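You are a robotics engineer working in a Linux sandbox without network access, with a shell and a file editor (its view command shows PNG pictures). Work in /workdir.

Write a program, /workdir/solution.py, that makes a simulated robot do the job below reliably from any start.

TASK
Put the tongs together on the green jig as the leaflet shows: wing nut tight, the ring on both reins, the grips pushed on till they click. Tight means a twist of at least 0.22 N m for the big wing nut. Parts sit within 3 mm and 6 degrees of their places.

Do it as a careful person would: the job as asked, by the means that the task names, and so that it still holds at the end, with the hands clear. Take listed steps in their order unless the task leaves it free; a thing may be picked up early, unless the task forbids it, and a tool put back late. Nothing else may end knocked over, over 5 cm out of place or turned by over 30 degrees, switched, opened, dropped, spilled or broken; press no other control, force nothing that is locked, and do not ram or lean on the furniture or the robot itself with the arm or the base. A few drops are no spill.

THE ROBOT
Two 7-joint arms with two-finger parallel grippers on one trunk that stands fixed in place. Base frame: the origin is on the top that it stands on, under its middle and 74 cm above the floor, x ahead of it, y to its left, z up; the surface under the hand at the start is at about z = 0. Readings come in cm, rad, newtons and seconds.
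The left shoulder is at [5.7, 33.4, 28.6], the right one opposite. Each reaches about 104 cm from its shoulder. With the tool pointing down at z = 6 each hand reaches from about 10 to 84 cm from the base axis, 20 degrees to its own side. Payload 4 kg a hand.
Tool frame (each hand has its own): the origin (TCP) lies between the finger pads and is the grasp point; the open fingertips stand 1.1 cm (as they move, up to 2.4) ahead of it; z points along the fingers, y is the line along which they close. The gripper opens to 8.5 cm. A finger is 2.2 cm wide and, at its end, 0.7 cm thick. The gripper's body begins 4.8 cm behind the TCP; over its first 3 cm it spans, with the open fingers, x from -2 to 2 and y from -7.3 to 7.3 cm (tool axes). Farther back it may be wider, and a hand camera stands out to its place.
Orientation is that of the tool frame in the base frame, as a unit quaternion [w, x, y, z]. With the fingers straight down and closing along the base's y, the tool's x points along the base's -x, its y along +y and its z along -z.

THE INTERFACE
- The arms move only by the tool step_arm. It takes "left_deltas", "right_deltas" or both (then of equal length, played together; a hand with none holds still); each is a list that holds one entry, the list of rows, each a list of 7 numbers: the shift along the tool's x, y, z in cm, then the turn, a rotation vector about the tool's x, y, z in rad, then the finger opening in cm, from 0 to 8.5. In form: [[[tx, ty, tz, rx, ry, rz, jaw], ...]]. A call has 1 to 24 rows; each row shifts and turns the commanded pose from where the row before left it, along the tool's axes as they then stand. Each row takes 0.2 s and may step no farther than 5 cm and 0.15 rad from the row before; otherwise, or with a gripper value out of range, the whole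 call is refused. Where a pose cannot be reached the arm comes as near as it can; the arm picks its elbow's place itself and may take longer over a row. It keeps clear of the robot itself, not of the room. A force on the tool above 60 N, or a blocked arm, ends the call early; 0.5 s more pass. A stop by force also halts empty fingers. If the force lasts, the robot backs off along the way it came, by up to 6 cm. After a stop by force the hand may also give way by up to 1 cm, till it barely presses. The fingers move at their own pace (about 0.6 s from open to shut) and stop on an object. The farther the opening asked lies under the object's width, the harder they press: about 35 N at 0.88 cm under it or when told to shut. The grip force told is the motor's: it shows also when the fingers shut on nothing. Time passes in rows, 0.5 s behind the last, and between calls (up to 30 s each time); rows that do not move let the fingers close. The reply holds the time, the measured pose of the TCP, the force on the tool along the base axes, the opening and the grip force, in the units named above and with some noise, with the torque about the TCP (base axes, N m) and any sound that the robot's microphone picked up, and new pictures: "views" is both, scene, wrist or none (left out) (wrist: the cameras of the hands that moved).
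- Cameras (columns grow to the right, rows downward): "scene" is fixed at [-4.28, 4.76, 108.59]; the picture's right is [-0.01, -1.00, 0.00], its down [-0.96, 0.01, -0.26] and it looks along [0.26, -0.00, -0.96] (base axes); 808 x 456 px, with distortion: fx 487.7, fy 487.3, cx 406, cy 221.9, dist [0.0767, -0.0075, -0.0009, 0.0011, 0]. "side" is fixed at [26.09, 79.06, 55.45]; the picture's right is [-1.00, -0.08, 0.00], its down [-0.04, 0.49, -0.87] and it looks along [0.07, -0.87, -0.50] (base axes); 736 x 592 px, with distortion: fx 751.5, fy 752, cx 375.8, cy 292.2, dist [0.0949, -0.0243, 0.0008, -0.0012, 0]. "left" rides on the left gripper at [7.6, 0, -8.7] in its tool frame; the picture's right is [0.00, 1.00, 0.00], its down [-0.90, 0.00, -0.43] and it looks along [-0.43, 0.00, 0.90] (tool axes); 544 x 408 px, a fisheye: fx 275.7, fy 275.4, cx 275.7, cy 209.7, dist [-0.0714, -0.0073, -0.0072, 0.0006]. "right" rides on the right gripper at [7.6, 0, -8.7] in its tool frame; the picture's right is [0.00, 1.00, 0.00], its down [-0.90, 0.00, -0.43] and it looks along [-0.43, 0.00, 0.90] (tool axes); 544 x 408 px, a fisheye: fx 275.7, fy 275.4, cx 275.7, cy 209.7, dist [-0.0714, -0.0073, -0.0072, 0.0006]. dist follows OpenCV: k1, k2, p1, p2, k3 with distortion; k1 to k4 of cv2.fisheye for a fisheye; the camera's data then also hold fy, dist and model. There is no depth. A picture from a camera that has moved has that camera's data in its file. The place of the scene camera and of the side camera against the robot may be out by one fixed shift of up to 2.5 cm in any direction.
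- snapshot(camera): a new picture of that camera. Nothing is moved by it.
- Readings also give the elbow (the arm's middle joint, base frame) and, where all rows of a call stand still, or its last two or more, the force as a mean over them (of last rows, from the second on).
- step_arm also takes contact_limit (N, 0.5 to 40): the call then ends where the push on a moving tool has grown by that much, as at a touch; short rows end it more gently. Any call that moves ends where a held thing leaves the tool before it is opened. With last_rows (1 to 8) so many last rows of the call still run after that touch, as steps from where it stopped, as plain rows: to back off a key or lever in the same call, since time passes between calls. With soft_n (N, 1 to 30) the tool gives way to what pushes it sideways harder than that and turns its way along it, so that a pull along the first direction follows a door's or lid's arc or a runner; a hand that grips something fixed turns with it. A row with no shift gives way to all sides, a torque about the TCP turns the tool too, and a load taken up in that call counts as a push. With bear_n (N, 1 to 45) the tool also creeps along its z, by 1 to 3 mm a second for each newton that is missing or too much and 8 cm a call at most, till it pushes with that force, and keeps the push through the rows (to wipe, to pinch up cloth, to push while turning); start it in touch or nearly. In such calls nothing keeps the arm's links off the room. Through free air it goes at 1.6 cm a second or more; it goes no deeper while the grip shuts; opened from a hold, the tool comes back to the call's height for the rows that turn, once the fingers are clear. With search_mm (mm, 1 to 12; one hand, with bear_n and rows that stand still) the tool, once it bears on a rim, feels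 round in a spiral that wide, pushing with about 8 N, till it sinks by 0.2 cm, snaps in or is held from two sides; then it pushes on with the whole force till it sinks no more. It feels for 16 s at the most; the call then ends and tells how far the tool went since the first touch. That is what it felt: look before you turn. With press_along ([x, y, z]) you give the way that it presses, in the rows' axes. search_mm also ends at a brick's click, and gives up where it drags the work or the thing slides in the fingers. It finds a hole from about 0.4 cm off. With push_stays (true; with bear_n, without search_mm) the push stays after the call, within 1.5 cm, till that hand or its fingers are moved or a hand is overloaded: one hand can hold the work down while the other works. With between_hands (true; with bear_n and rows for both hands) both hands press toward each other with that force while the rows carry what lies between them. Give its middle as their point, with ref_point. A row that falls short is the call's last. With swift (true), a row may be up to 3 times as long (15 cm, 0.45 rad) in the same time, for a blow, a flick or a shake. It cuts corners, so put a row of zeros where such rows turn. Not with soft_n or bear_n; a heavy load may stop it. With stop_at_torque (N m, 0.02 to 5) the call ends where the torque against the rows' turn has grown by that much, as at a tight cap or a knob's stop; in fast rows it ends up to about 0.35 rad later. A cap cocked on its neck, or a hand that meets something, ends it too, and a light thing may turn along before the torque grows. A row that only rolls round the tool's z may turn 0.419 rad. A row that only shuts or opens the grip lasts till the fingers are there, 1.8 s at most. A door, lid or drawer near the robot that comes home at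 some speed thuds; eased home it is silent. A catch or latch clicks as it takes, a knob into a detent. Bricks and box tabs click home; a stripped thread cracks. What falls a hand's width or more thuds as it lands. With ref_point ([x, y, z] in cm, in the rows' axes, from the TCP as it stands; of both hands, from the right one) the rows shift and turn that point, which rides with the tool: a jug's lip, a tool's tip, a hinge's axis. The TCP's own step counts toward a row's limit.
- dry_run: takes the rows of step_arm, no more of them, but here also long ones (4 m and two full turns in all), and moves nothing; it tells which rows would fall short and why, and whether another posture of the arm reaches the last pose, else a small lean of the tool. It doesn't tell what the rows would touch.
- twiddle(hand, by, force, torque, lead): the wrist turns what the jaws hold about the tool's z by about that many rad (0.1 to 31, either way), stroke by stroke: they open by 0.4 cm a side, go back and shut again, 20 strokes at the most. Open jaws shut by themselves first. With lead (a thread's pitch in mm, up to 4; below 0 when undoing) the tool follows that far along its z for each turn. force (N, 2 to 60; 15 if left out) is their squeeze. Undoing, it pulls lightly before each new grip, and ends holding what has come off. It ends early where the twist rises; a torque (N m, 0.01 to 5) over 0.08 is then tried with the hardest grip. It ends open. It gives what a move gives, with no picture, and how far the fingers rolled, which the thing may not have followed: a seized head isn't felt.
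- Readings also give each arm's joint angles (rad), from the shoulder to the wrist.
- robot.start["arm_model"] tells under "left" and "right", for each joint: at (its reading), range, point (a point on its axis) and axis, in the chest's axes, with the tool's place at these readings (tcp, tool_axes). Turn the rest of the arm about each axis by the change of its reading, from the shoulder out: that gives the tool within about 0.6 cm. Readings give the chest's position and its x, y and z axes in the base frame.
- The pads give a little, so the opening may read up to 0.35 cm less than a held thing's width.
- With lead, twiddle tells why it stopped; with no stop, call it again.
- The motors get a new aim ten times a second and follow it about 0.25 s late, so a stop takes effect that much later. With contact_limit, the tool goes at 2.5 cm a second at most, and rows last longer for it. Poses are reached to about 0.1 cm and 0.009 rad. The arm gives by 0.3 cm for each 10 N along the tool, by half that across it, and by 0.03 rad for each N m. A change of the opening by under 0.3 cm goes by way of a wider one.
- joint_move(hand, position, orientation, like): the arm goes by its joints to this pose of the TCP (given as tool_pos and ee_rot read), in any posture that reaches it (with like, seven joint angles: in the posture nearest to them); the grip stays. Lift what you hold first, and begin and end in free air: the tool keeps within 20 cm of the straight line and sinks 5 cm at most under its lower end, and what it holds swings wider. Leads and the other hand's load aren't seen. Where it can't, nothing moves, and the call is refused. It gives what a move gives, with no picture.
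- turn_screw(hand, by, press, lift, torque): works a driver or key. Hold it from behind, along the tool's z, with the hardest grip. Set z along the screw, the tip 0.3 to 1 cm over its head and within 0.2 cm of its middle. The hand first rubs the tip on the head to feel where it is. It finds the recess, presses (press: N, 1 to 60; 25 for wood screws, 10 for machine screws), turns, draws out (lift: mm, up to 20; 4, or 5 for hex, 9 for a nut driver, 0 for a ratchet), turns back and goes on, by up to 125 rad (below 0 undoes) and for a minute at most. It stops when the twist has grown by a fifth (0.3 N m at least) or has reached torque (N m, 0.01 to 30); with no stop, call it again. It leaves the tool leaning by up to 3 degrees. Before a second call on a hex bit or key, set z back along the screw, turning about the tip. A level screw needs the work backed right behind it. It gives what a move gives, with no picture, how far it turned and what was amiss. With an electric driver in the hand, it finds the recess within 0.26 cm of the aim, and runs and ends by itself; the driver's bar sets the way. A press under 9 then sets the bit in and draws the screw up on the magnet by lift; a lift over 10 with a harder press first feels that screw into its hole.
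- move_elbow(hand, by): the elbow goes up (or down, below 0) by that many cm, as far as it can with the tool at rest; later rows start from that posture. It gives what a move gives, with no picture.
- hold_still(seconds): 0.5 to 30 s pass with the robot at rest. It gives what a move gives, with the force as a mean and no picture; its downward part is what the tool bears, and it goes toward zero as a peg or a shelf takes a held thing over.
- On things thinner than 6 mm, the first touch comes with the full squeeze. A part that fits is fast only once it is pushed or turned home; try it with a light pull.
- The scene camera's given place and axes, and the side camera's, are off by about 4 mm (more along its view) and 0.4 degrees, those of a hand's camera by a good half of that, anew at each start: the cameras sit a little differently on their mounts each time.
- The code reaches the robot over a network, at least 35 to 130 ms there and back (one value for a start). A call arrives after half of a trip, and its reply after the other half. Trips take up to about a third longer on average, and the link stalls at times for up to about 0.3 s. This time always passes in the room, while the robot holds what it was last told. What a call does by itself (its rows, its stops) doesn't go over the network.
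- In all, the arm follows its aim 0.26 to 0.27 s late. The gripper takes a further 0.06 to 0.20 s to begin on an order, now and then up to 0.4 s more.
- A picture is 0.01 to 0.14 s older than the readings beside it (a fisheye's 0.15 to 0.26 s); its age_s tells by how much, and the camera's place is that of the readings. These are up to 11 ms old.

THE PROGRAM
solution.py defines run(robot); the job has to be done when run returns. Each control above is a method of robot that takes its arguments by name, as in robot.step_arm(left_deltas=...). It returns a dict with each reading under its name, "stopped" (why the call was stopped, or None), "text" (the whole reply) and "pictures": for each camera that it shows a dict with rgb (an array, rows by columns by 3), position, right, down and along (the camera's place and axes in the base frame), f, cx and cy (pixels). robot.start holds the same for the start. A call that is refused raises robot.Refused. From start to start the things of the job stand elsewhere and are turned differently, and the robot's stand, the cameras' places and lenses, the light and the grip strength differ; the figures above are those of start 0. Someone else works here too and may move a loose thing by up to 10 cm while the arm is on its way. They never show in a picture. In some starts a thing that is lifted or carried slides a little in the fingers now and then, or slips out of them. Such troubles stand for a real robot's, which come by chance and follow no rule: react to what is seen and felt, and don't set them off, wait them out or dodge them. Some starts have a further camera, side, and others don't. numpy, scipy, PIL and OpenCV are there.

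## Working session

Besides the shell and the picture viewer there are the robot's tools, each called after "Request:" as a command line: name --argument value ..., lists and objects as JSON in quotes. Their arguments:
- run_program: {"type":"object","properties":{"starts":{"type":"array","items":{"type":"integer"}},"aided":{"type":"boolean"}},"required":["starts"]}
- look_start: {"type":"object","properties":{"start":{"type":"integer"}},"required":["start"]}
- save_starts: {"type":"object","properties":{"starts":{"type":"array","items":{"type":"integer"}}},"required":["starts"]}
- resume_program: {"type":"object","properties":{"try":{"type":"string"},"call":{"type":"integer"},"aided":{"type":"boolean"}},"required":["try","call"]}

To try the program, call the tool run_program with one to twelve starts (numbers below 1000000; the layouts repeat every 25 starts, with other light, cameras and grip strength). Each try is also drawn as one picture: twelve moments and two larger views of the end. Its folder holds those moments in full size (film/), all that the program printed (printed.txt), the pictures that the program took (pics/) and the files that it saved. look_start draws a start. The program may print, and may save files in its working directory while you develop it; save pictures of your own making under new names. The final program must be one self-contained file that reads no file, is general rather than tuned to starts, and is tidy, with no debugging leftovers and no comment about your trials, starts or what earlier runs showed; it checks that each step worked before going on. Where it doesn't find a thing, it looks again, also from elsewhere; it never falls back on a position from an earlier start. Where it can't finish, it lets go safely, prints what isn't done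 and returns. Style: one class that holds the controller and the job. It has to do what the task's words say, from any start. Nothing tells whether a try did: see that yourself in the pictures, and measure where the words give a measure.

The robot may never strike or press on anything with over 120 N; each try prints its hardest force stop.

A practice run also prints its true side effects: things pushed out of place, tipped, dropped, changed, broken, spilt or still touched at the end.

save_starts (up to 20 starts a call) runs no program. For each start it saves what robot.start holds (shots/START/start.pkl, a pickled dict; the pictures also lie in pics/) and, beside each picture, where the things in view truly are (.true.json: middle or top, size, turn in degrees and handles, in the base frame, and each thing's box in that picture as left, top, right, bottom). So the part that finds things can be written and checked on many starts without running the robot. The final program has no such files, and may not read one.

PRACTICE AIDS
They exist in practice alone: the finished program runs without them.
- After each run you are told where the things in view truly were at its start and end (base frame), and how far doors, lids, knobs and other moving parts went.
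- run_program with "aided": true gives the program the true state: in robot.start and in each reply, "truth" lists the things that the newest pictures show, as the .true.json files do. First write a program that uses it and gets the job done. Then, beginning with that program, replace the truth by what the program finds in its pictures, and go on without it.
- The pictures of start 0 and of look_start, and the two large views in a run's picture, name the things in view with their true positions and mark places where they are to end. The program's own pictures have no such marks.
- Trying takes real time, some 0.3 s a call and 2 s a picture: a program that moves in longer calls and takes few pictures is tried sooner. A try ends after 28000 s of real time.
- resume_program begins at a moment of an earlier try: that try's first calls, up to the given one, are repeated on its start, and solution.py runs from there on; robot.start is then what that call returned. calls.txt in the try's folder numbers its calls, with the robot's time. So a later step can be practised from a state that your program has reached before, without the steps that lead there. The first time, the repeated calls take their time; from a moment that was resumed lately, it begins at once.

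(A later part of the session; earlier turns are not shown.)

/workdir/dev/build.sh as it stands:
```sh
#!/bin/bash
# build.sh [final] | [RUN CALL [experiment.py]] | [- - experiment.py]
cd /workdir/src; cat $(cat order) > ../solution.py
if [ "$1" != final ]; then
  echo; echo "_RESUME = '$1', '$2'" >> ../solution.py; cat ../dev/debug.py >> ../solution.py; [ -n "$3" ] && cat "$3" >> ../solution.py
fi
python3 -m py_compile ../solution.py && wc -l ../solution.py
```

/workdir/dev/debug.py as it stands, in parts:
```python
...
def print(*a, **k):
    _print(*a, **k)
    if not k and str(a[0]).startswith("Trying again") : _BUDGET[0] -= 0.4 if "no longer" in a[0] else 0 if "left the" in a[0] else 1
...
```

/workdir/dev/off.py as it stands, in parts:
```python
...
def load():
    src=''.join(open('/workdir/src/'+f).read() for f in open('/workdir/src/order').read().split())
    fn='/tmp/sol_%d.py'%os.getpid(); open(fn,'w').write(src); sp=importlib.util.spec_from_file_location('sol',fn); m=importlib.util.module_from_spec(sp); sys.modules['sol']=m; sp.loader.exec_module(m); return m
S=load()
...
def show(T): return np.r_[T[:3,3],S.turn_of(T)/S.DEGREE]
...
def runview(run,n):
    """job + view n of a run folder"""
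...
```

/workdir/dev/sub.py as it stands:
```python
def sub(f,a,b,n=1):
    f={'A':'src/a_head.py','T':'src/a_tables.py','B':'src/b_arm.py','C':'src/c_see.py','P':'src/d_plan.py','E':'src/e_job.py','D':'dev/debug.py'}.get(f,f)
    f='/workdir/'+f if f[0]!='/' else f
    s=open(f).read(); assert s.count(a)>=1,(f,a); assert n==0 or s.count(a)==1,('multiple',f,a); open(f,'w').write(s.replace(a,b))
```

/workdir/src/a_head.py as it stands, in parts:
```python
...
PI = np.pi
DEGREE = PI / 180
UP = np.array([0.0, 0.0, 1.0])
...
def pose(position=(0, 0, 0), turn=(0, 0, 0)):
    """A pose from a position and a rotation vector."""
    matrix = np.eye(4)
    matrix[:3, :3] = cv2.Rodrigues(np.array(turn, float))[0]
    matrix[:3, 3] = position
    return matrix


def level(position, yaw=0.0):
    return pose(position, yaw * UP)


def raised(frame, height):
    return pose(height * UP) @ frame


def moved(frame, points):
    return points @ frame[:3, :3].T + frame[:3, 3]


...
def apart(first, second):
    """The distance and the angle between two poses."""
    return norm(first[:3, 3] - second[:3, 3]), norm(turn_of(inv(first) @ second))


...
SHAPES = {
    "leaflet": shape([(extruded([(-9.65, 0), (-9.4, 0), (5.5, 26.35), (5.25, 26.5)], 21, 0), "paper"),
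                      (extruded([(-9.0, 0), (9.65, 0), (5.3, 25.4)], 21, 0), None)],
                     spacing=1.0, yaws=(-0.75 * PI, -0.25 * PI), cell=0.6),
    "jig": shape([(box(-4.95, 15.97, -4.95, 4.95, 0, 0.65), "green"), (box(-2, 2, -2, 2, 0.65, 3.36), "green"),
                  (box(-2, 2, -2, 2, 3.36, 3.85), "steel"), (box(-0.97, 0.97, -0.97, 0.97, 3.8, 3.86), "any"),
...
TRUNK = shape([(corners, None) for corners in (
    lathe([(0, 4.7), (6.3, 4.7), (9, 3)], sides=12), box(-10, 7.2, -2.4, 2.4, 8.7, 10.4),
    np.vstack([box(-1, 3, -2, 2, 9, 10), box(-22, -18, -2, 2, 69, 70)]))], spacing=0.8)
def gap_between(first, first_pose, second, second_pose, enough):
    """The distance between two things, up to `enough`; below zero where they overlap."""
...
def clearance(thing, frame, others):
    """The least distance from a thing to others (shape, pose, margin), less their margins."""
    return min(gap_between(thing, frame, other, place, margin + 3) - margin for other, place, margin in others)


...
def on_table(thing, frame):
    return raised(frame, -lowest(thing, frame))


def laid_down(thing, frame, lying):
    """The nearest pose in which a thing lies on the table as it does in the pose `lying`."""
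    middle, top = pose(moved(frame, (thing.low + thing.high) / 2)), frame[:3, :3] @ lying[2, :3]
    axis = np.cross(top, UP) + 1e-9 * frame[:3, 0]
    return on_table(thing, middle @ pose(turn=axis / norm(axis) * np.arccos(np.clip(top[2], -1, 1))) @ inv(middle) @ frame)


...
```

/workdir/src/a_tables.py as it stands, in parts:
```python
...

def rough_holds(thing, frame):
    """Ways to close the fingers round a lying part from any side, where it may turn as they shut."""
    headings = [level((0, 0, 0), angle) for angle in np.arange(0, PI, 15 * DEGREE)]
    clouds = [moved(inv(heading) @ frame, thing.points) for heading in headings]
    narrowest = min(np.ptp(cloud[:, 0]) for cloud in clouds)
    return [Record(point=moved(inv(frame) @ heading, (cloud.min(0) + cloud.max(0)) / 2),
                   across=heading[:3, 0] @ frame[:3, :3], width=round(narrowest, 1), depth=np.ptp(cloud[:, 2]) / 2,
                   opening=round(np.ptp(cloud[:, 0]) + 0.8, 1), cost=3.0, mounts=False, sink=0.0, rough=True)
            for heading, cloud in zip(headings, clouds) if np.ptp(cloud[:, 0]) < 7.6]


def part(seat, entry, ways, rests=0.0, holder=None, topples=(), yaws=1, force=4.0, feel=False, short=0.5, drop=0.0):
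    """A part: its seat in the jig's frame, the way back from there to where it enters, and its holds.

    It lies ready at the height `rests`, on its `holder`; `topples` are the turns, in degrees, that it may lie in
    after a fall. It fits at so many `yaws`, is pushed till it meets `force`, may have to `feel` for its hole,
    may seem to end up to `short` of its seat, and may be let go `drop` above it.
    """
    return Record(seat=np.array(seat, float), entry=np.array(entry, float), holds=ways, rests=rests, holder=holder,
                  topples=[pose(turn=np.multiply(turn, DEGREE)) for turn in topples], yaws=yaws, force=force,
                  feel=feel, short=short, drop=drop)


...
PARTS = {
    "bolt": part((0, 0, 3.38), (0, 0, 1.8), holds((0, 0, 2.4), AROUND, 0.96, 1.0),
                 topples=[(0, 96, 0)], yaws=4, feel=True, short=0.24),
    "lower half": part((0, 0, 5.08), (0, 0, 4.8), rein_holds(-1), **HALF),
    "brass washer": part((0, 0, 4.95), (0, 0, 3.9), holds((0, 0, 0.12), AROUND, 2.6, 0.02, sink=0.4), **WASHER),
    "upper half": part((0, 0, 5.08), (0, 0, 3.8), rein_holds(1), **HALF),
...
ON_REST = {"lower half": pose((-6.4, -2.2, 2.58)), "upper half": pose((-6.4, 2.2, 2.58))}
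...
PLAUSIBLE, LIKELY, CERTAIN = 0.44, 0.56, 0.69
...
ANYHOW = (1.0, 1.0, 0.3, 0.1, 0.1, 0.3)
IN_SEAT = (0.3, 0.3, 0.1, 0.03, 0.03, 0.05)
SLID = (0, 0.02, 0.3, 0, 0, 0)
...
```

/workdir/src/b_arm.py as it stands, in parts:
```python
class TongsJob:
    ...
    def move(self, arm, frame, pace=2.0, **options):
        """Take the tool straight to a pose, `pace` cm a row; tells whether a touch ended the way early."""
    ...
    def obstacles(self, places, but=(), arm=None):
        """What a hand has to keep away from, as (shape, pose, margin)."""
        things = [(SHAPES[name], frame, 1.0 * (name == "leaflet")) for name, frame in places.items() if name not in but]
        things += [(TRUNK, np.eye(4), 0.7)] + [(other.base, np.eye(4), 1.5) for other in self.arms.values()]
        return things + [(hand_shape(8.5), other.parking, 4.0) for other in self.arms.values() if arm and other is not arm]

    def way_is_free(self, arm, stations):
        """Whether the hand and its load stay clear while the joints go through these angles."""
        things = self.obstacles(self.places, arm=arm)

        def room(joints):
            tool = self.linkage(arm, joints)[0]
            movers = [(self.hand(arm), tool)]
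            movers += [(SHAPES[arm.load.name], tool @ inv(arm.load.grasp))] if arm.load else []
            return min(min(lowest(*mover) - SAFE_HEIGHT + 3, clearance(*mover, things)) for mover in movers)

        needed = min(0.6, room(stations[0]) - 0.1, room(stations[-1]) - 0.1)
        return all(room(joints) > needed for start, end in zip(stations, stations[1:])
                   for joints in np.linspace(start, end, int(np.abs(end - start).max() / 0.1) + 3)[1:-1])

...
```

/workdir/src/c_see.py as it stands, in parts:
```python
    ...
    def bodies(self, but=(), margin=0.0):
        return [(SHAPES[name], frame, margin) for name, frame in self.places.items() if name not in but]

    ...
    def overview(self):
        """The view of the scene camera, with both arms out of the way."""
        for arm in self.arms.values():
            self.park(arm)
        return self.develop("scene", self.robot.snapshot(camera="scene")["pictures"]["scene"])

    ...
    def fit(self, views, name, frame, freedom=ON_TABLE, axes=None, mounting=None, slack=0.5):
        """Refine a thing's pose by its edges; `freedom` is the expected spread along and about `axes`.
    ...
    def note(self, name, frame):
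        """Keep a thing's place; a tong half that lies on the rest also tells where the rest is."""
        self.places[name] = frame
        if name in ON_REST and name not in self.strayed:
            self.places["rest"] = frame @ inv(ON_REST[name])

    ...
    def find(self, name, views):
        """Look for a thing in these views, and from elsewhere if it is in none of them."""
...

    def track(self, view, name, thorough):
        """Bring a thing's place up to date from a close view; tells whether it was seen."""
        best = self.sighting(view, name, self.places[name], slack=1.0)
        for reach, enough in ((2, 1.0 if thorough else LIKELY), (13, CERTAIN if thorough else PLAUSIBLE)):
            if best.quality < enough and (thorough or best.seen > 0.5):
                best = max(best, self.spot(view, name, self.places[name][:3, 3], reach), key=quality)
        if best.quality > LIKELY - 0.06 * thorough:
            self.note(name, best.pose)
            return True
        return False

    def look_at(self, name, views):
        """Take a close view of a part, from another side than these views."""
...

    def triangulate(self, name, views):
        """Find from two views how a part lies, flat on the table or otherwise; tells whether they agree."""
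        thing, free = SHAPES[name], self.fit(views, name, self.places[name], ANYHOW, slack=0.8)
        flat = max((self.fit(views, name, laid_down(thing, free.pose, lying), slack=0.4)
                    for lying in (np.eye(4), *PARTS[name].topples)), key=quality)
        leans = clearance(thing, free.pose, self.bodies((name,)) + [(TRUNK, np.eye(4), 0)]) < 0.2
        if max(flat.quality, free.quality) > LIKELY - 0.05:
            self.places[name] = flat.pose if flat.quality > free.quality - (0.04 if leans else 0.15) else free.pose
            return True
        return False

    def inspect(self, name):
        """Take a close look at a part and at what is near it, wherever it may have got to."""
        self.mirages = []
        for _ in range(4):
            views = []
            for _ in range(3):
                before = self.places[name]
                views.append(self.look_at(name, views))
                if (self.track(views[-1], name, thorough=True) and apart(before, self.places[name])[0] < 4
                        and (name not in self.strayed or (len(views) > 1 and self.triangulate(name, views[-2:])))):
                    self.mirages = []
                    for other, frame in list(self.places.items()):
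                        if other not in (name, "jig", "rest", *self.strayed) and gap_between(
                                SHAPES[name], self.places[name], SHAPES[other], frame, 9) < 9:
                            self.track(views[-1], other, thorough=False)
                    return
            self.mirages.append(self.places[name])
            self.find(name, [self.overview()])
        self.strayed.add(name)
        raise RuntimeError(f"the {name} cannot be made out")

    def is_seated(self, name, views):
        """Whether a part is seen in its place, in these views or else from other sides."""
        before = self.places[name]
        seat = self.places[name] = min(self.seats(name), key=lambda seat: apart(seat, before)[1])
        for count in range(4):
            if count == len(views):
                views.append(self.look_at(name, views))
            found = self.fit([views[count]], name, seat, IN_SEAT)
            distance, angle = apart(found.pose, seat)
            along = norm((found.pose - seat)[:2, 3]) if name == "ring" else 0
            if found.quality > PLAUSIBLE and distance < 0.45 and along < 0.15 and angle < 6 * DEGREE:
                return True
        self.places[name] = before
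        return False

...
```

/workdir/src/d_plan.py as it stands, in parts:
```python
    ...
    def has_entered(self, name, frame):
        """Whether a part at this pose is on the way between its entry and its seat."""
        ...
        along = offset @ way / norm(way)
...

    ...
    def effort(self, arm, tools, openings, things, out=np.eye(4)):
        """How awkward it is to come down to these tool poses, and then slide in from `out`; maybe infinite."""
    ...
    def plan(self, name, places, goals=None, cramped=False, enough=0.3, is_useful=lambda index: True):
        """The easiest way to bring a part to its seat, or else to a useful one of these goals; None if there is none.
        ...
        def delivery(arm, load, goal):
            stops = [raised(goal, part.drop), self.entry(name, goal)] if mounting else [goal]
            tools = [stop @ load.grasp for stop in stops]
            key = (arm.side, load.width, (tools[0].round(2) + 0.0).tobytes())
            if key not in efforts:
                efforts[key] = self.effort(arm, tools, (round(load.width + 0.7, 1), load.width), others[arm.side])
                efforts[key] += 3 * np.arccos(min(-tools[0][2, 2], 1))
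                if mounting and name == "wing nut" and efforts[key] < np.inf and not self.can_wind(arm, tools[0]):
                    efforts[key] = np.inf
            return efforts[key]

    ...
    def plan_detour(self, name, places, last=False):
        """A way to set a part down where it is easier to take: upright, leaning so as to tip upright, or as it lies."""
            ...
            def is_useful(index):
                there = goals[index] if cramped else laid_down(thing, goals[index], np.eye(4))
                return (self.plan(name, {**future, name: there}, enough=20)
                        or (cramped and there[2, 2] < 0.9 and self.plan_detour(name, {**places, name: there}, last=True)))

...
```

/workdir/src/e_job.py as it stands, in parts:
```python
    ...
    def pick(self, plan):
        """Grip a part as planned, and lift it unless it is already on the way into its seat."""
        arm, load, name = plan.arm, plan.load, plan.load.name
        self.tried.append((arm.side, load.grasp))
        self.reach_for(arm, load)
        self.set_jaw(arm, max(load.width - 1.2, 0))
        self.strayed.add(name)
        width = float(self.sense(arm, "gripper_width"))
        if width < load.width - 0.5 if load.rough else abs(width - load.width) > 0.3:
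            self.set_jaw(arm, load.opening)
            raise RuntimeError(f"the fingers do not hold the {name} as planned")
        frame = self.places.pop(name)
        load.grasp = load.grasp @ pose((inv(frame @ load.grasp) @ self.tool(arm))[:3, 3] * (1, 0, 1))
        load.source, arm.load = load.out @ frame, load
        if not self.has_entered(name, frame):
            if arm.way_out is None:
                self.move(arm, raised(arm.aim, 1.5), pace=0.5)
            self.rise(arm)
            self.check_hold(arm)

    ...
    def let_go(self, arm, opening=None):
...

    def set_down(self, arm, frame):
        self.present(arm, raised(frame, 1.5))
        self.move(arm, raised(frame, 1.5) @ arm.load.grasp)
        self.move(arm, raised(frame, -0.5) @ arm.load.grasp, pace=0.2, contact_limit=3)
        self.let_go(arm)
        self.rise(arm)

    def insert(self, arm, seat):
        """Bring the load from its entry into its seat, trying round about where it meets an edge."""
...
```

View /workdir/pics/m.png

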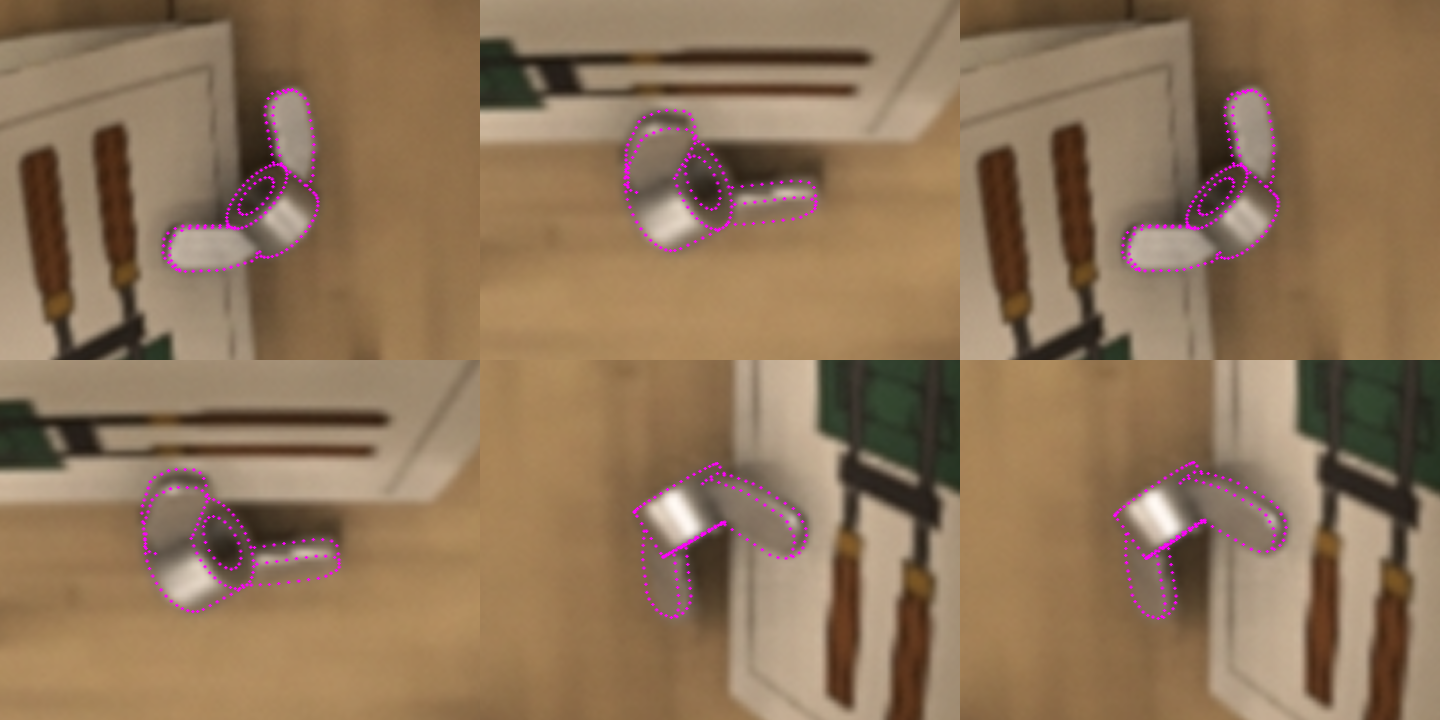

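```bash
cd /workdir; export PYTHONPATH=dev:$PYTHONPATH; python3 - <<'E'
from sub import sub
s=open('src/c_see.py').read()
a=s.index('    def triangulate'); b=s.index('    def is_seated')
s=s[:a]+'''    def triangulate(self, name, views):
        """Find from two views how a part lies, flat on the table or otherwise; tells whether they agree."""
        thing, frame = SHAPES[name], self.places[name]
        middle, free = pose((thing.low + thing.high) / 2), self.fit(views, name, frame, ANYHOW, slack=0.8)
        for turn in Rotation.create_group("O").as_rotvec() if name not in ON_REST else ():
            if free.quality < CERTAIN - 0.04:
                start = frame @ middle @ pose(turn=turn) @ inv(middle)
                free = max(free, self.fit(views, name, start, TUMBLED, slack=0.8), key=quality)
        flat = max((self.fit(views, name, laid_down(thing, free.pose, lying), slack=0.4)
                    for lying in (np.eye(4), *PARTS[name].topples)), key=quality)
        leans = -0.35 < clearance(thing, free.pose, self.bodies((name,)) + [(TRUNK, np.eye(4), 0)]) < 0.3
        leans = leans or self.has_entered(name, free.pose)
        found = free if leans and free.quality > flat.quality + 0.04 else flat
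        if found.quality > LIKELY - 0.05:
            self.places[name] = found.pose
        return found.quality > LIKELY - 0.05

    def make_out(self, name):
        """A close view in which a part has been found near its last known place, or None."""
        views, best = [], PLAUSIBLE - 0.06
        for _ in range(3):
            before = self.places[name]
            views.append(self.look_at(name, views))
            if name in self.strayed:
                best = max(best, self.track(views[-1], name, best, thorough=True))
                if len(views) > 1 and best > PLAUSIBLE - 0.06 and self.triangulate(name, views[-2:]):
                    return views[-1]
            elif self.track(views[-1], name, LIKELY - 0.06, thorough=True) and apart(before, self.places[name])[0] < 4:
                return views[-1]
        return None

    def inspect(self, name):
        """Take a close look at a part and at what is near it, wherever it may have got to."""
        self.mirages = []
        for _ in range(4):
            if view := self.make_out(name):
                self.mirages = []
                for other, frame in list(self.places.items()):
                    if other not in (name, "jig", "rest", *self.strayed) and gap_between(
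                            SHAPES[name], self.places[name], SHAPES[other], frame, 9) < 9:
                        self.track(view, other, LIKELY)
                return
            self.mirages.append(self.places[name])
            self.find(name, [self.overview()])
        self.strayed.add(name)
        raise RuntimeError(f"the {name} cannot be made out")

'''+s[b:]
open('src/c_see.py','w').write(s)
sub('C','''    def track(self, view, name, thorough):
        """Bring a thing's place up to date from a close view; tells whether it was seen."""''','''    def track(self, view, name, needed, thorough=False):
        """Bring a thing's place up to date from a close view; gives the quality, or 0 short of what is `needed`."""''')
sub('C','''        if best.quality > LIKELY - 0.06 * thorough:
            self.note(name, best.pose)
            return True
        return False
''','''        if best.quality <= needed:
            return 0
        self.note(name, best.pose)
        return best.quality
''')
sub('T','IN_SEAT = ','TUMBLED = (1.0, 1.0, 1.0, 0.3, 0.3, 0.3)\nIN_SEAT = ')
sub('B','1.0 * (name == "leaflet")','0.4 * (name == "leaflet")')
sub('B','needed = min(0.6, room','needed = min(1.0, room')
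sub('B','SAFE_HEIGHT + 3,','SAFE_HEIGHT + 3.4,')
E
cat > /tmp/v.py <<'E'
import sys; sys.path.insert(0,"/workdir/dev")
from off import *
J=[runview('038',n) for n in (64,65,66)]
j=J[0][0]; j.places['leaflet']=S.level((50.2,-12.2,0),-np.pi/2); name='wing nut'; th=S.SHAPES[name]; Ji=np.linalg.inv(j.places['jig'])
it=iter(J); j.look_at=lambda name,views: next(it)[1]
t=time.time(); v=j.make_out(name); print(v and v.n,show(Ji@j.places[name]),time.time()-t)
for a in j.arms.values(): a.aim=a.parking
for _ in range(4):
    t=time.time(); p=j.plan(name,j.places)
    if p: print('MOUNT',p.cost); break
    p=j.plan_detour(name,j.places)
    if not p: print('FAIL',time.time()-t); break
    tilt=np.degrees(np.arccos(min(1,p.goal[2,2]))); print('%s%s%.0f(%.1f)'%('R'*p.load.rough,'O'*bool(p.load.out[:3,3].any()),tilt,p.cost),show(p.goal),time.time()-t)
    j.places[name]=p.goal if tilt>35 else S.on_table(S.SHAPES[name],S.level(p.goal[:3,3],np.arctan2(p.goal[1,0],p.goal[0,0])))
E
python3 /tmp/v.py
```

```text
65 [ 27.65   5.18   0.73  60.92  70.36 134.22] 22.70102548599243
FAIL 23.58880615234375
```

```bash
cd /workdir; export PYTHONPATH=dev:$PYTHONPATH; python3 - <<'E'
from sub import sub
s=open('src/a_head.py').read()
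if 'def rough_holds' not in s: f='src/a_tables.py'; s=open(f).read()
else: f='src/a_head.py'
a=s.index('def rough_holds'); b=s.index('def part(')
s=s[:a]+'''def rough_holds(thing, frame):
    """Ways to close the fingers round a piece of a lying part from any side, where it may turn as they shut."""
    ways = []
    for angle, end, spare in product(np.arange(0, PI, 15 * DEGREE), (0, -1, 1), (0, 0.8)):
        heading = inv(frame) @ level((0, 0, 0), angle)
        cloud = moved(inv(heading), thing.points)
        length, bottom = np.ptp(cloud[:, 1]), cloud[:, 2].min() + spare
        middle = cloud[:, 1].min() + length / 2 + end * min(length / 2 - 0.3, 2.5)
        piece = cloud[(np.abs(cloud[:, 1] - middle) < 1.3) & (cloud[:, 2] >= bottom)]
        if len(piece) and np.ptp(piece[:, 0]) < 7.6 and np.ptp(piece[:, 2]) > 0.6 * spare:
            (left, _, _), (right, _, top) = piece.min(0), piece.max(0)
            ways.append(Record(point=moved(heading, np.array([(left + right) / 2, middle, (bottom + top) / 2])),
                               across=heading[:3, 0], width=0.3, depth=(top - bottom) / 2, rough=True, mounts=False,
                               opening=round(right - left + 0.8, 1), cost=3 + abs(end) + spare, sink=0.0))
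    return ways


'''+s[b:]
open(f,'w').write(s)
sub('P','''            key = (arm.side, load.width, (tools[0].round(2) + 0.0).tobytes())
            if key not in efforts:
                efforts[key] = self.effort(arm, tools, (round(load.width + 0.7, 1), load.width), others[arm.side])''','''            openings = (round(load.width + 0.7, 1) if mounting else load.opening, load.width)
            key = (arm.side, openings, (tools[0].round(2) + 0.0).tobytes())
            if key not in efforts:
                efforts[key] = self.effort(arm, tools, openings, others[arm.side])''')
sub('E','''        self.move(arm, raised(frame, -0.5) @ arm.load.grasp, pace=0.2, contact_limit=3)
        self.let_go(arm)''','''        self.move(arm, raised(frame, -0.5) @ arm.load.grasp, pace=0.2, contact_limit=3)
        self.let_go(arm, arm.load.opening)''')
sub('E','''        if width < load.width - 0.5 if load.rough else abs(width - load.width) > 0.3:''','''        if width < 0.15 if load.rough else abs(width - load.width) > 0.3:''')
E
python3 /tmp/v.py; grep -h "PICK" -A14 runs/037_start12/log.txt | grep -E " w 0\.[0-9]" | head -3;  grep -h -B3 "has left the" runs/03[5-7]*/log.txt | cut -c1-200 | head -12
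```

```text
65 [ 27.65   5.18   0.73  60.92  70.36 134.22] 24.60522985458374
FAIL 439.80287647247314
   #57 r step2  [-20.27 -17.41 3.74|0.0 -0.2 -111.4] e [ 0.09  0.01 -0.06] F [0.4 0.  0.3] Tz 0.0 w 0.97 g24  
   #58 r step2  [-20.28 -17.41 3.74|0.0 -0.2 -111.4] e [ 0.09  0.02 -0.06] F [-0.3  0.3  0.3] Tz -0.02 w 0.97 g24  
   #59 r step4  [-20.21 -17.48 5.36|0.0 -0.2 -111.4] e [ 0.02 -0.05  0.06] F [0.9 0.3 0. ] Tz -0.04 w 0.97 g24 held [-20.24 -17.56 1.62|0.0 0.0 158.5] 
   #84 l join  [0.08 -0.02 12.37|0.0 -0.1 89.9] e [ 0.01 -0.03 -0.01] F [0.4 0.3 0.1] Tz -0.04 w 2.79 g44 held [0.04 0.01 10.36|0.1 -0.2 -0.2] 
   #86 l step2  [-30.14 -1.51 12.56|-0.0 0.2 173.8] e [ 0.01 -0.02  0.  ] F [ 0.7  0.2 -0.5] Tz 0.0 w 3.25 g0  
   #86 l join  [-30.14 -1.51 12.56|-0.0 0.2 173.8] e [ 1.25 -1.93  0.18] F [ 0.7  0.2 -0.5] Tz 0.0 w 3.25 g0  
SETBACK the brass washer has left the fingers
--
  HOLD v50 ring [0.08 0.06 1.23|-179.9 -4.7 180.0] CHANGED [0.05 -0.01 -0.08|-0.0 4.9 0.0] q [0.74 0.87 0.7  0.87 0.67 0.42 0.86 0.64 0.42 0.58] first [0.05 -0.01 -0.08|-0.0 4.9 0.0] T (array([0.19, 0
   #172 l step2  [-7.27 9.25 12.22|0.1 -0.4 122.7] e [0.01 0.01 0.  ] F [-0.2 -0.3 -0.1] Tz 0.02 w 7.38 g0  
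   #172 l join  [-7.27 9.25 12.22|0.1 -0.4 122.7] e [ 9.38 24.32 -0.25] F [-0.2 -0.3 -0.1] Tz 0.02 w 7.38 g0  
SETBACK the ring has left the fingers
--
   #446 r join  [24.00 2.34 12.73|0.0 -0.2 180.0] e [ 0.05  0.06 -0.02] F [ 0.  -0.9 -0.4] Tz 0.04 w 2.23 g44 held [24.02 2.37 11.08|0.0 0.2 0.4] 
   #448 r step2  [45.41 -9.97 12.83|-0.4 -0.0 -169.0] e [-0.01  0.07  0.  ] F [ 0.1 -1.  -0.3] Tz -0.03 w 2.88 g0  
```

```bash
cd /workdir; export PYTHONPATH=dev:$PYTHONPATH; python3 - <<'E'
from sub import sub
sub('A','''def laid_down(thing, frame, lying):
    """The nearest pose in which a thing lies on the table as it does in the pose `lying`."""
    middle, top = pose(moved(frame, (thing.low + thing.high) / 2)), frame[:3, :3] @ lying[2, :3]
    axis = np.cross(top, UP) + 1e-9 * frame[:3, 0]
    return on_table(thing, middle @ pose(turn=axis / norm(axis) * np.arccos(np.clip(top[2], -1, 1))) @ inv(middle) @ frame)
''','''def laid_down(thing, frame, topples):
    """The nearest pose in which a thing rests on the table, upright or toppled to either side in one of these ways."""
    tops = [UP] + [lying[2, :3] * (side, side, 1) for lying in topples for side in (1, -1)]
    top = max((frame[:3, :3] @ top for top in tops), key=lambda top: top[2])
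    axis, middle = np.cross(top, UP) + 1e-9 * frame[:3, 0], pose(moved(frame, (thing.low + thing.high) / 2))
    turn = pose(turn=axis / norm(axis) * np.arccos(np.clip(top[2], -1, 1)))
    return on_table(thing, middle @ turn @ inv(middle) @ frame)
''')
s=open('src/c_see.py').read()
a=s.index('    def triangulate'); b=s.index('    def make_out')
s=s[:a]+'''    def triangulate(self, name, views):
        """Find from two views how a part lies, flat on the table or otherwise; tells whether they agree."""
        thing, frame, topples = SHAPES[name], self.places[name], PARTS[name].topples
        middle, free = pose((thing.low + thing.high) / 2), self.fit(views, name, frame, ANYHOW, slack=0.8)
        for turn in Rotation.create_group("O").as_rotvec():
            if free.quality < CERTAIN - 0.04 and any(abs(lying[2, 2]) < 0.9 for lying in topples):
                start = frame @ middle @ pose(turn=turn) @ inv(middle)
                free = max(free, self.fit(views, name, start, TUMBLED, slack=0.8), key=quality)
        flat = self.fit(views, name, laid_down(thing, free.pose, topples), slack=0.4)
        leans = clearance(thing, free.pose, self.bodies((name,)) + [(TRUNK, np.eye(4), 0)]) < 0.3
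        if max(flat.quality, free.quality) > LIKELY - 0.05:
            self.places[name] = flat.pose if flat.quality > free.quality - (0.04 if leans else 0.15) else free.pose
            return True
        return False

'''+s[b:]
open('src/c_see.py','w').write(s)
sub('P','''                there = goals[index] if cramped else laid_down(thing, goals[index], np.eye(4))
''','''                there = laid_down(thing, goals[index], PARTS[name].topples)
''')
E
sed -i 's/j.places\[name\]=p.goal if tilt>35 else .*/j.places[name]=S.laid_down(S.SHAPES[name],p.goal,S.PARTS[name].topples)/' /tmp/v.py; timeout 500 python3 /tmp/v.py
```

```text
65 [ 27.65   5.18   0.73  60.92  70.36 134.22] 22.788979291915894
R69(8.1) [ 40.   -45.     0.84  72.39   5.03  60.6 ] 44.228370666503906
0(9.3) [  40.  -45.    0.   -0.   -0. -135.] 7.107589244842529
MOUNT 2.014352699138877
```

```bash
cd /workdir; sed -i "s/j.places\[name\]=p.goal if tilt>35 or.*/j.places[name]=S.laid_down(S.SHAPES[name],p.goal,S.PARTS[name].topples)/" dev/drops.py; dev/build.sh
```

```text
1457 ../solution.py
```

Request:
run_program --starts '[3,5,6,8]' --aided true

```text
start 3: the program ran to its end; ended at 1111 s after 346 calls; force stops 0; side effects: none; picture: runs/039_start3/film.png
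truly, at the start (base frame, cm): pivot bolt middle [43.5, -6.7, 2.2], turned -135.0 degrees; grooved tong half middle [16.3, -5.3, 2.6], turned -115.0 degrees; brass washer middle [24.8, 26.4, 2.3], turned -56.0 degrees; grooved tong half middle [21.5, -3.2, 2.6], turned 128.0 degrees; steel washer middle [28.2, 21.4, 2.3], turned -56.0 degrees; rein ring middle [30.8, 34.8, 1.0], turned -91.0 degrees; big wing nut middle [35.5, -16.3, 1.1], turned 53.0 degrees; wooden grip middle [28.6, -37.9, 1.1], turned -118.0 degrees; wooden grip middle [28.4, -25.8, 1.1], turned -88.0 degrees; leaflet middle [56.5, -1.7, 13.3], turned -90.0 degrees; peg board middle [26.5, 23.9, 1.4], turned -56.0 degrees
truly, at the end (base frame, cm): pivot bolt middle [34.5, 9.0, 5.5], turned 175.0 degrees; grooved tong half middle [33.9, 0.9, 5.1], turned -44.0 degrees; brass washer middle [34.5, 9.0, 5.0], turned -90.0 degrees; grooved tong half middle [35.1, 0.9, 5.1], turned 135.0 degrees; steel washer middle [34.5, 9.1, 6.2], turned -57.0 degrees; rein ring middle [34.5, -8.0, 4.9], turned -90.0 degrees; big wing nut middle [34.5, 9.0, 7.4], turned 85.0 degrees; wooden grip middle [32.0, -15.0, 5.1], turned -20.0 degrees; wooden grip middle [36.7, -15.1, 5.1], turned -12.0 degrees; peg board middle [26.5, 23.9, 1.4], turned -56.0 degrees
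Trying again: the right hand has no free way.
Trying again: the right hand has no free way.
Trying again: the wing nut is no longer where it was.
The tongs are put together.

start 5: the program ran to its end; ended at 1421 s after 442 calls; force stops 0; side effects: none; picture: runs/039_start5/film.png
truly, at the start (base frame, cm): pivot bolt middle [18.5, 37.5, 2.2], turned -172.0 degrees; grooved tong half middle [22.0, -2.2, 2.6], turned -114.0 degrees; brass washer middle [39.7, 46.4, 2.3], turned -76.0 degrees; grooved tong half middle [27.1, -0.1, 2.6], turned 128.0 degrees; steel washer middle [41.2, 40.6, 2.3], turned -76.0 degrees; rein ring middle [35.0, 27.4, 1.0], turned -53.0 degrees; big wing nut middle [36.3, -39.2, 1.1], turned 164.0 degrees; wooden grip middle [34.2, -26.2, 1.1], turned -98.0 degrees; wooden grip middle [43.3, -22.9, 1.1], turned -95.0 degrees; peg board middle [40.4, 43.5, 1.4], turned -76.0 degrees; tong rest middle [23.9, 0.4, 1.1], turned -67.0 degrees; leaflet middle [64.0, 16.2, 13.3], turned -99.0 degrees
truly, at the end (base frame, cm): pivot bolt middle [39.5, 14.0, 5.5], turned 176.0 degrees; grooved tong half middle [38.9, 5.8, 5.1], turned -44.0 degrees; brass washer middle [39.5, 14.0, 5.0], turned -75.0 degrees; grooved tong half middle [40.0, 5.9, 5.1], turned 136.0 degrees; steel washer middle [39.6, 14.0, 6.2], turned -78.0 degrees; rein ring middle [39.4, -3.1, 4.9], turned -90.0 degrees; big wing nut middle [39.5, 14.0, 7.4], turned 120.0 degrees; wooden grip middle [41.7, -10.1, 5.1], turned -175.0 degrees; wooden grip middle [37.1, -10.1, 5.1], turned -178.0 degrees; peg board middle [40.4, 43.5, 1.4], turned -76.0 degrees; leaflet middle [64.0, 16.2, 13.3], turned -99.0 degrees
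Trying again: the bolt has left the fingers.
Trying again: the wing nut has left the fingers.
Trying again: it found no way there; nothing moved.
Trying again: the wing nut has left the fingers.
Trying again: the wing nut has left the fingers.
The tongs are put together.

start 6: the program ran to its end; ended at 774 s after 285 calls; force stops 0; side effects: none; picture: runs/039_start6/film.png
truly, at the start (base frame, cm): pivot bolt middle [42.3, 27.1, 2.2], turned -7.0 degrees; grooved tong half middle [19.7, -11.9, 2.6], turned -149.0 degrees; brass washer middle [23.5, 22.0, 2.3], turned -85.0 degrees; grooved tong half middle [25.2, -12.4, 2.6], turned 89.0 degrees; steel washer middle [24.1, 16.0, 2.3], turned -85.0 degrees; rein ring middle [39.0, 32.0, 1.0], turned -70.0 degrees; big wing nut middle [43.4, -0.1, 1.1], turned -17.0 degrees; wooden grip middle [25.8, -35.6, 1.1], turned -60.0 degrees; wooden grip middle [47.9, -31.8, 1.1], turned -93.0 degrees; leaflet middle [61.9, -7.8, 13.3], turned -92.0 degrees; tong rest middle [22.6, -10.5, 1.1], turned -94.0 degrees; peg board middle [23.8, 19.0, 1.4], turned -85.0 degrees
truly, at the end (base frame, cm): pivot bolt middle [34.5, 4.0, 5.5], turned -4.0 degrees; grooved tong half middle [33.9, -4.1, 5.1], turned -45.0 degrees; brass washer middle [34.5, 4.0, 5.0], turned -90.0 degrees; grooved tong half middle [35.1, -4.1, 5.1], turned 135.0 degrees; steel washer middle [34.5, 4.0, 6.2], turned -90.0 degrees; rein ring middle [34.5, -13.1, 4.9], turned -90.0 degrees; big wing nut middle [34.5, 4.0, 7.4], turned -64.0 degrees; wooden grip middle [36.7, -20.1, 5.1], turned -177.0 degrees; wooden grip middle [32.2, -20.1, 5.1], turned -4.0 degrees; peg board middle [23.8, 19.0, 1.4], turned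 -85.0 degrees; tong rest middle [22.6, -10.5, 1.1], turned -94.0 degrees
The tongs are put together.

start 8: the program ran to its end; ended at 1127 s after 354 calls; force stops 0; side effects: none; picture: runs/039_start8/film.png
truly, at the start (base frame, cm): pivot bolt middle [40.8, -0.7, 2.2], turned 75.0 degrees; grooved tong half middle [14.1, 6.2, 2.6], turned -136.0 degrees; brass washer middle [30.3, 25.8, 2.3], turned -63.0 degrees; grooved tong half middle [19.7, 6.4, 2.6], turned 107.0 degrees; steel washer middle [33.1, 20.5, 2.3], turned -63.0 degrees; rein ring middle [21.6, 26.4, 1.0], turned 80.0 degrees; big wing nut middle [35.1, -53.5, 1.1], turned -171.0 degrees; wooden grip middle [27.6, -35.7, 1.1], turned -104.0 degrees; wooden grip middle [37.9, -36.1, 1.1], turned -100.0 degrees; leaflet middle [63.0, 1.4, 13.3], turned -98.0 degrees; peg board middle [31.7, 23.1, 1.4], turned -63.0 degrees
truly, at the end (base frame, cm): pivot bolt middle [34.5, 4.0, 5.5], turned 86.0 degrees; grooved tong half middle [33.9, -4.2, 5.1], turned -46.0 degrees; brass washer middle [34.6, 4.0, 5.0], turned -67.0 degrees; grooved tong half middle [35.1, -4.2, 5.1], turned 135.0 degrees; steel washer middle [34.5, 4.0, 6.2], turned -62.0 degrees; rein ring middle [34.6, -13.0, 4.9], turned 90.0 degrees; big wing nut middle [34.5, 4.0, 7.4], turned 177.0 degrees; wooden grip middle [32.1, -20.1, 5.1], turned -168.0 degrees; wooden grip middle [36.9, -20.1, 5.1], turned -168.0 degrees; peg board middle [31.7, 23.1, 1.4], turned -63.0 degrees
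Trying again: the bolt does not go into its place.
Trying again: the wing nut has left the fingers.
Trying again: the wing nut has left the fingers.
Trying again: the right hand has no free way.
The tongs are put together.
```

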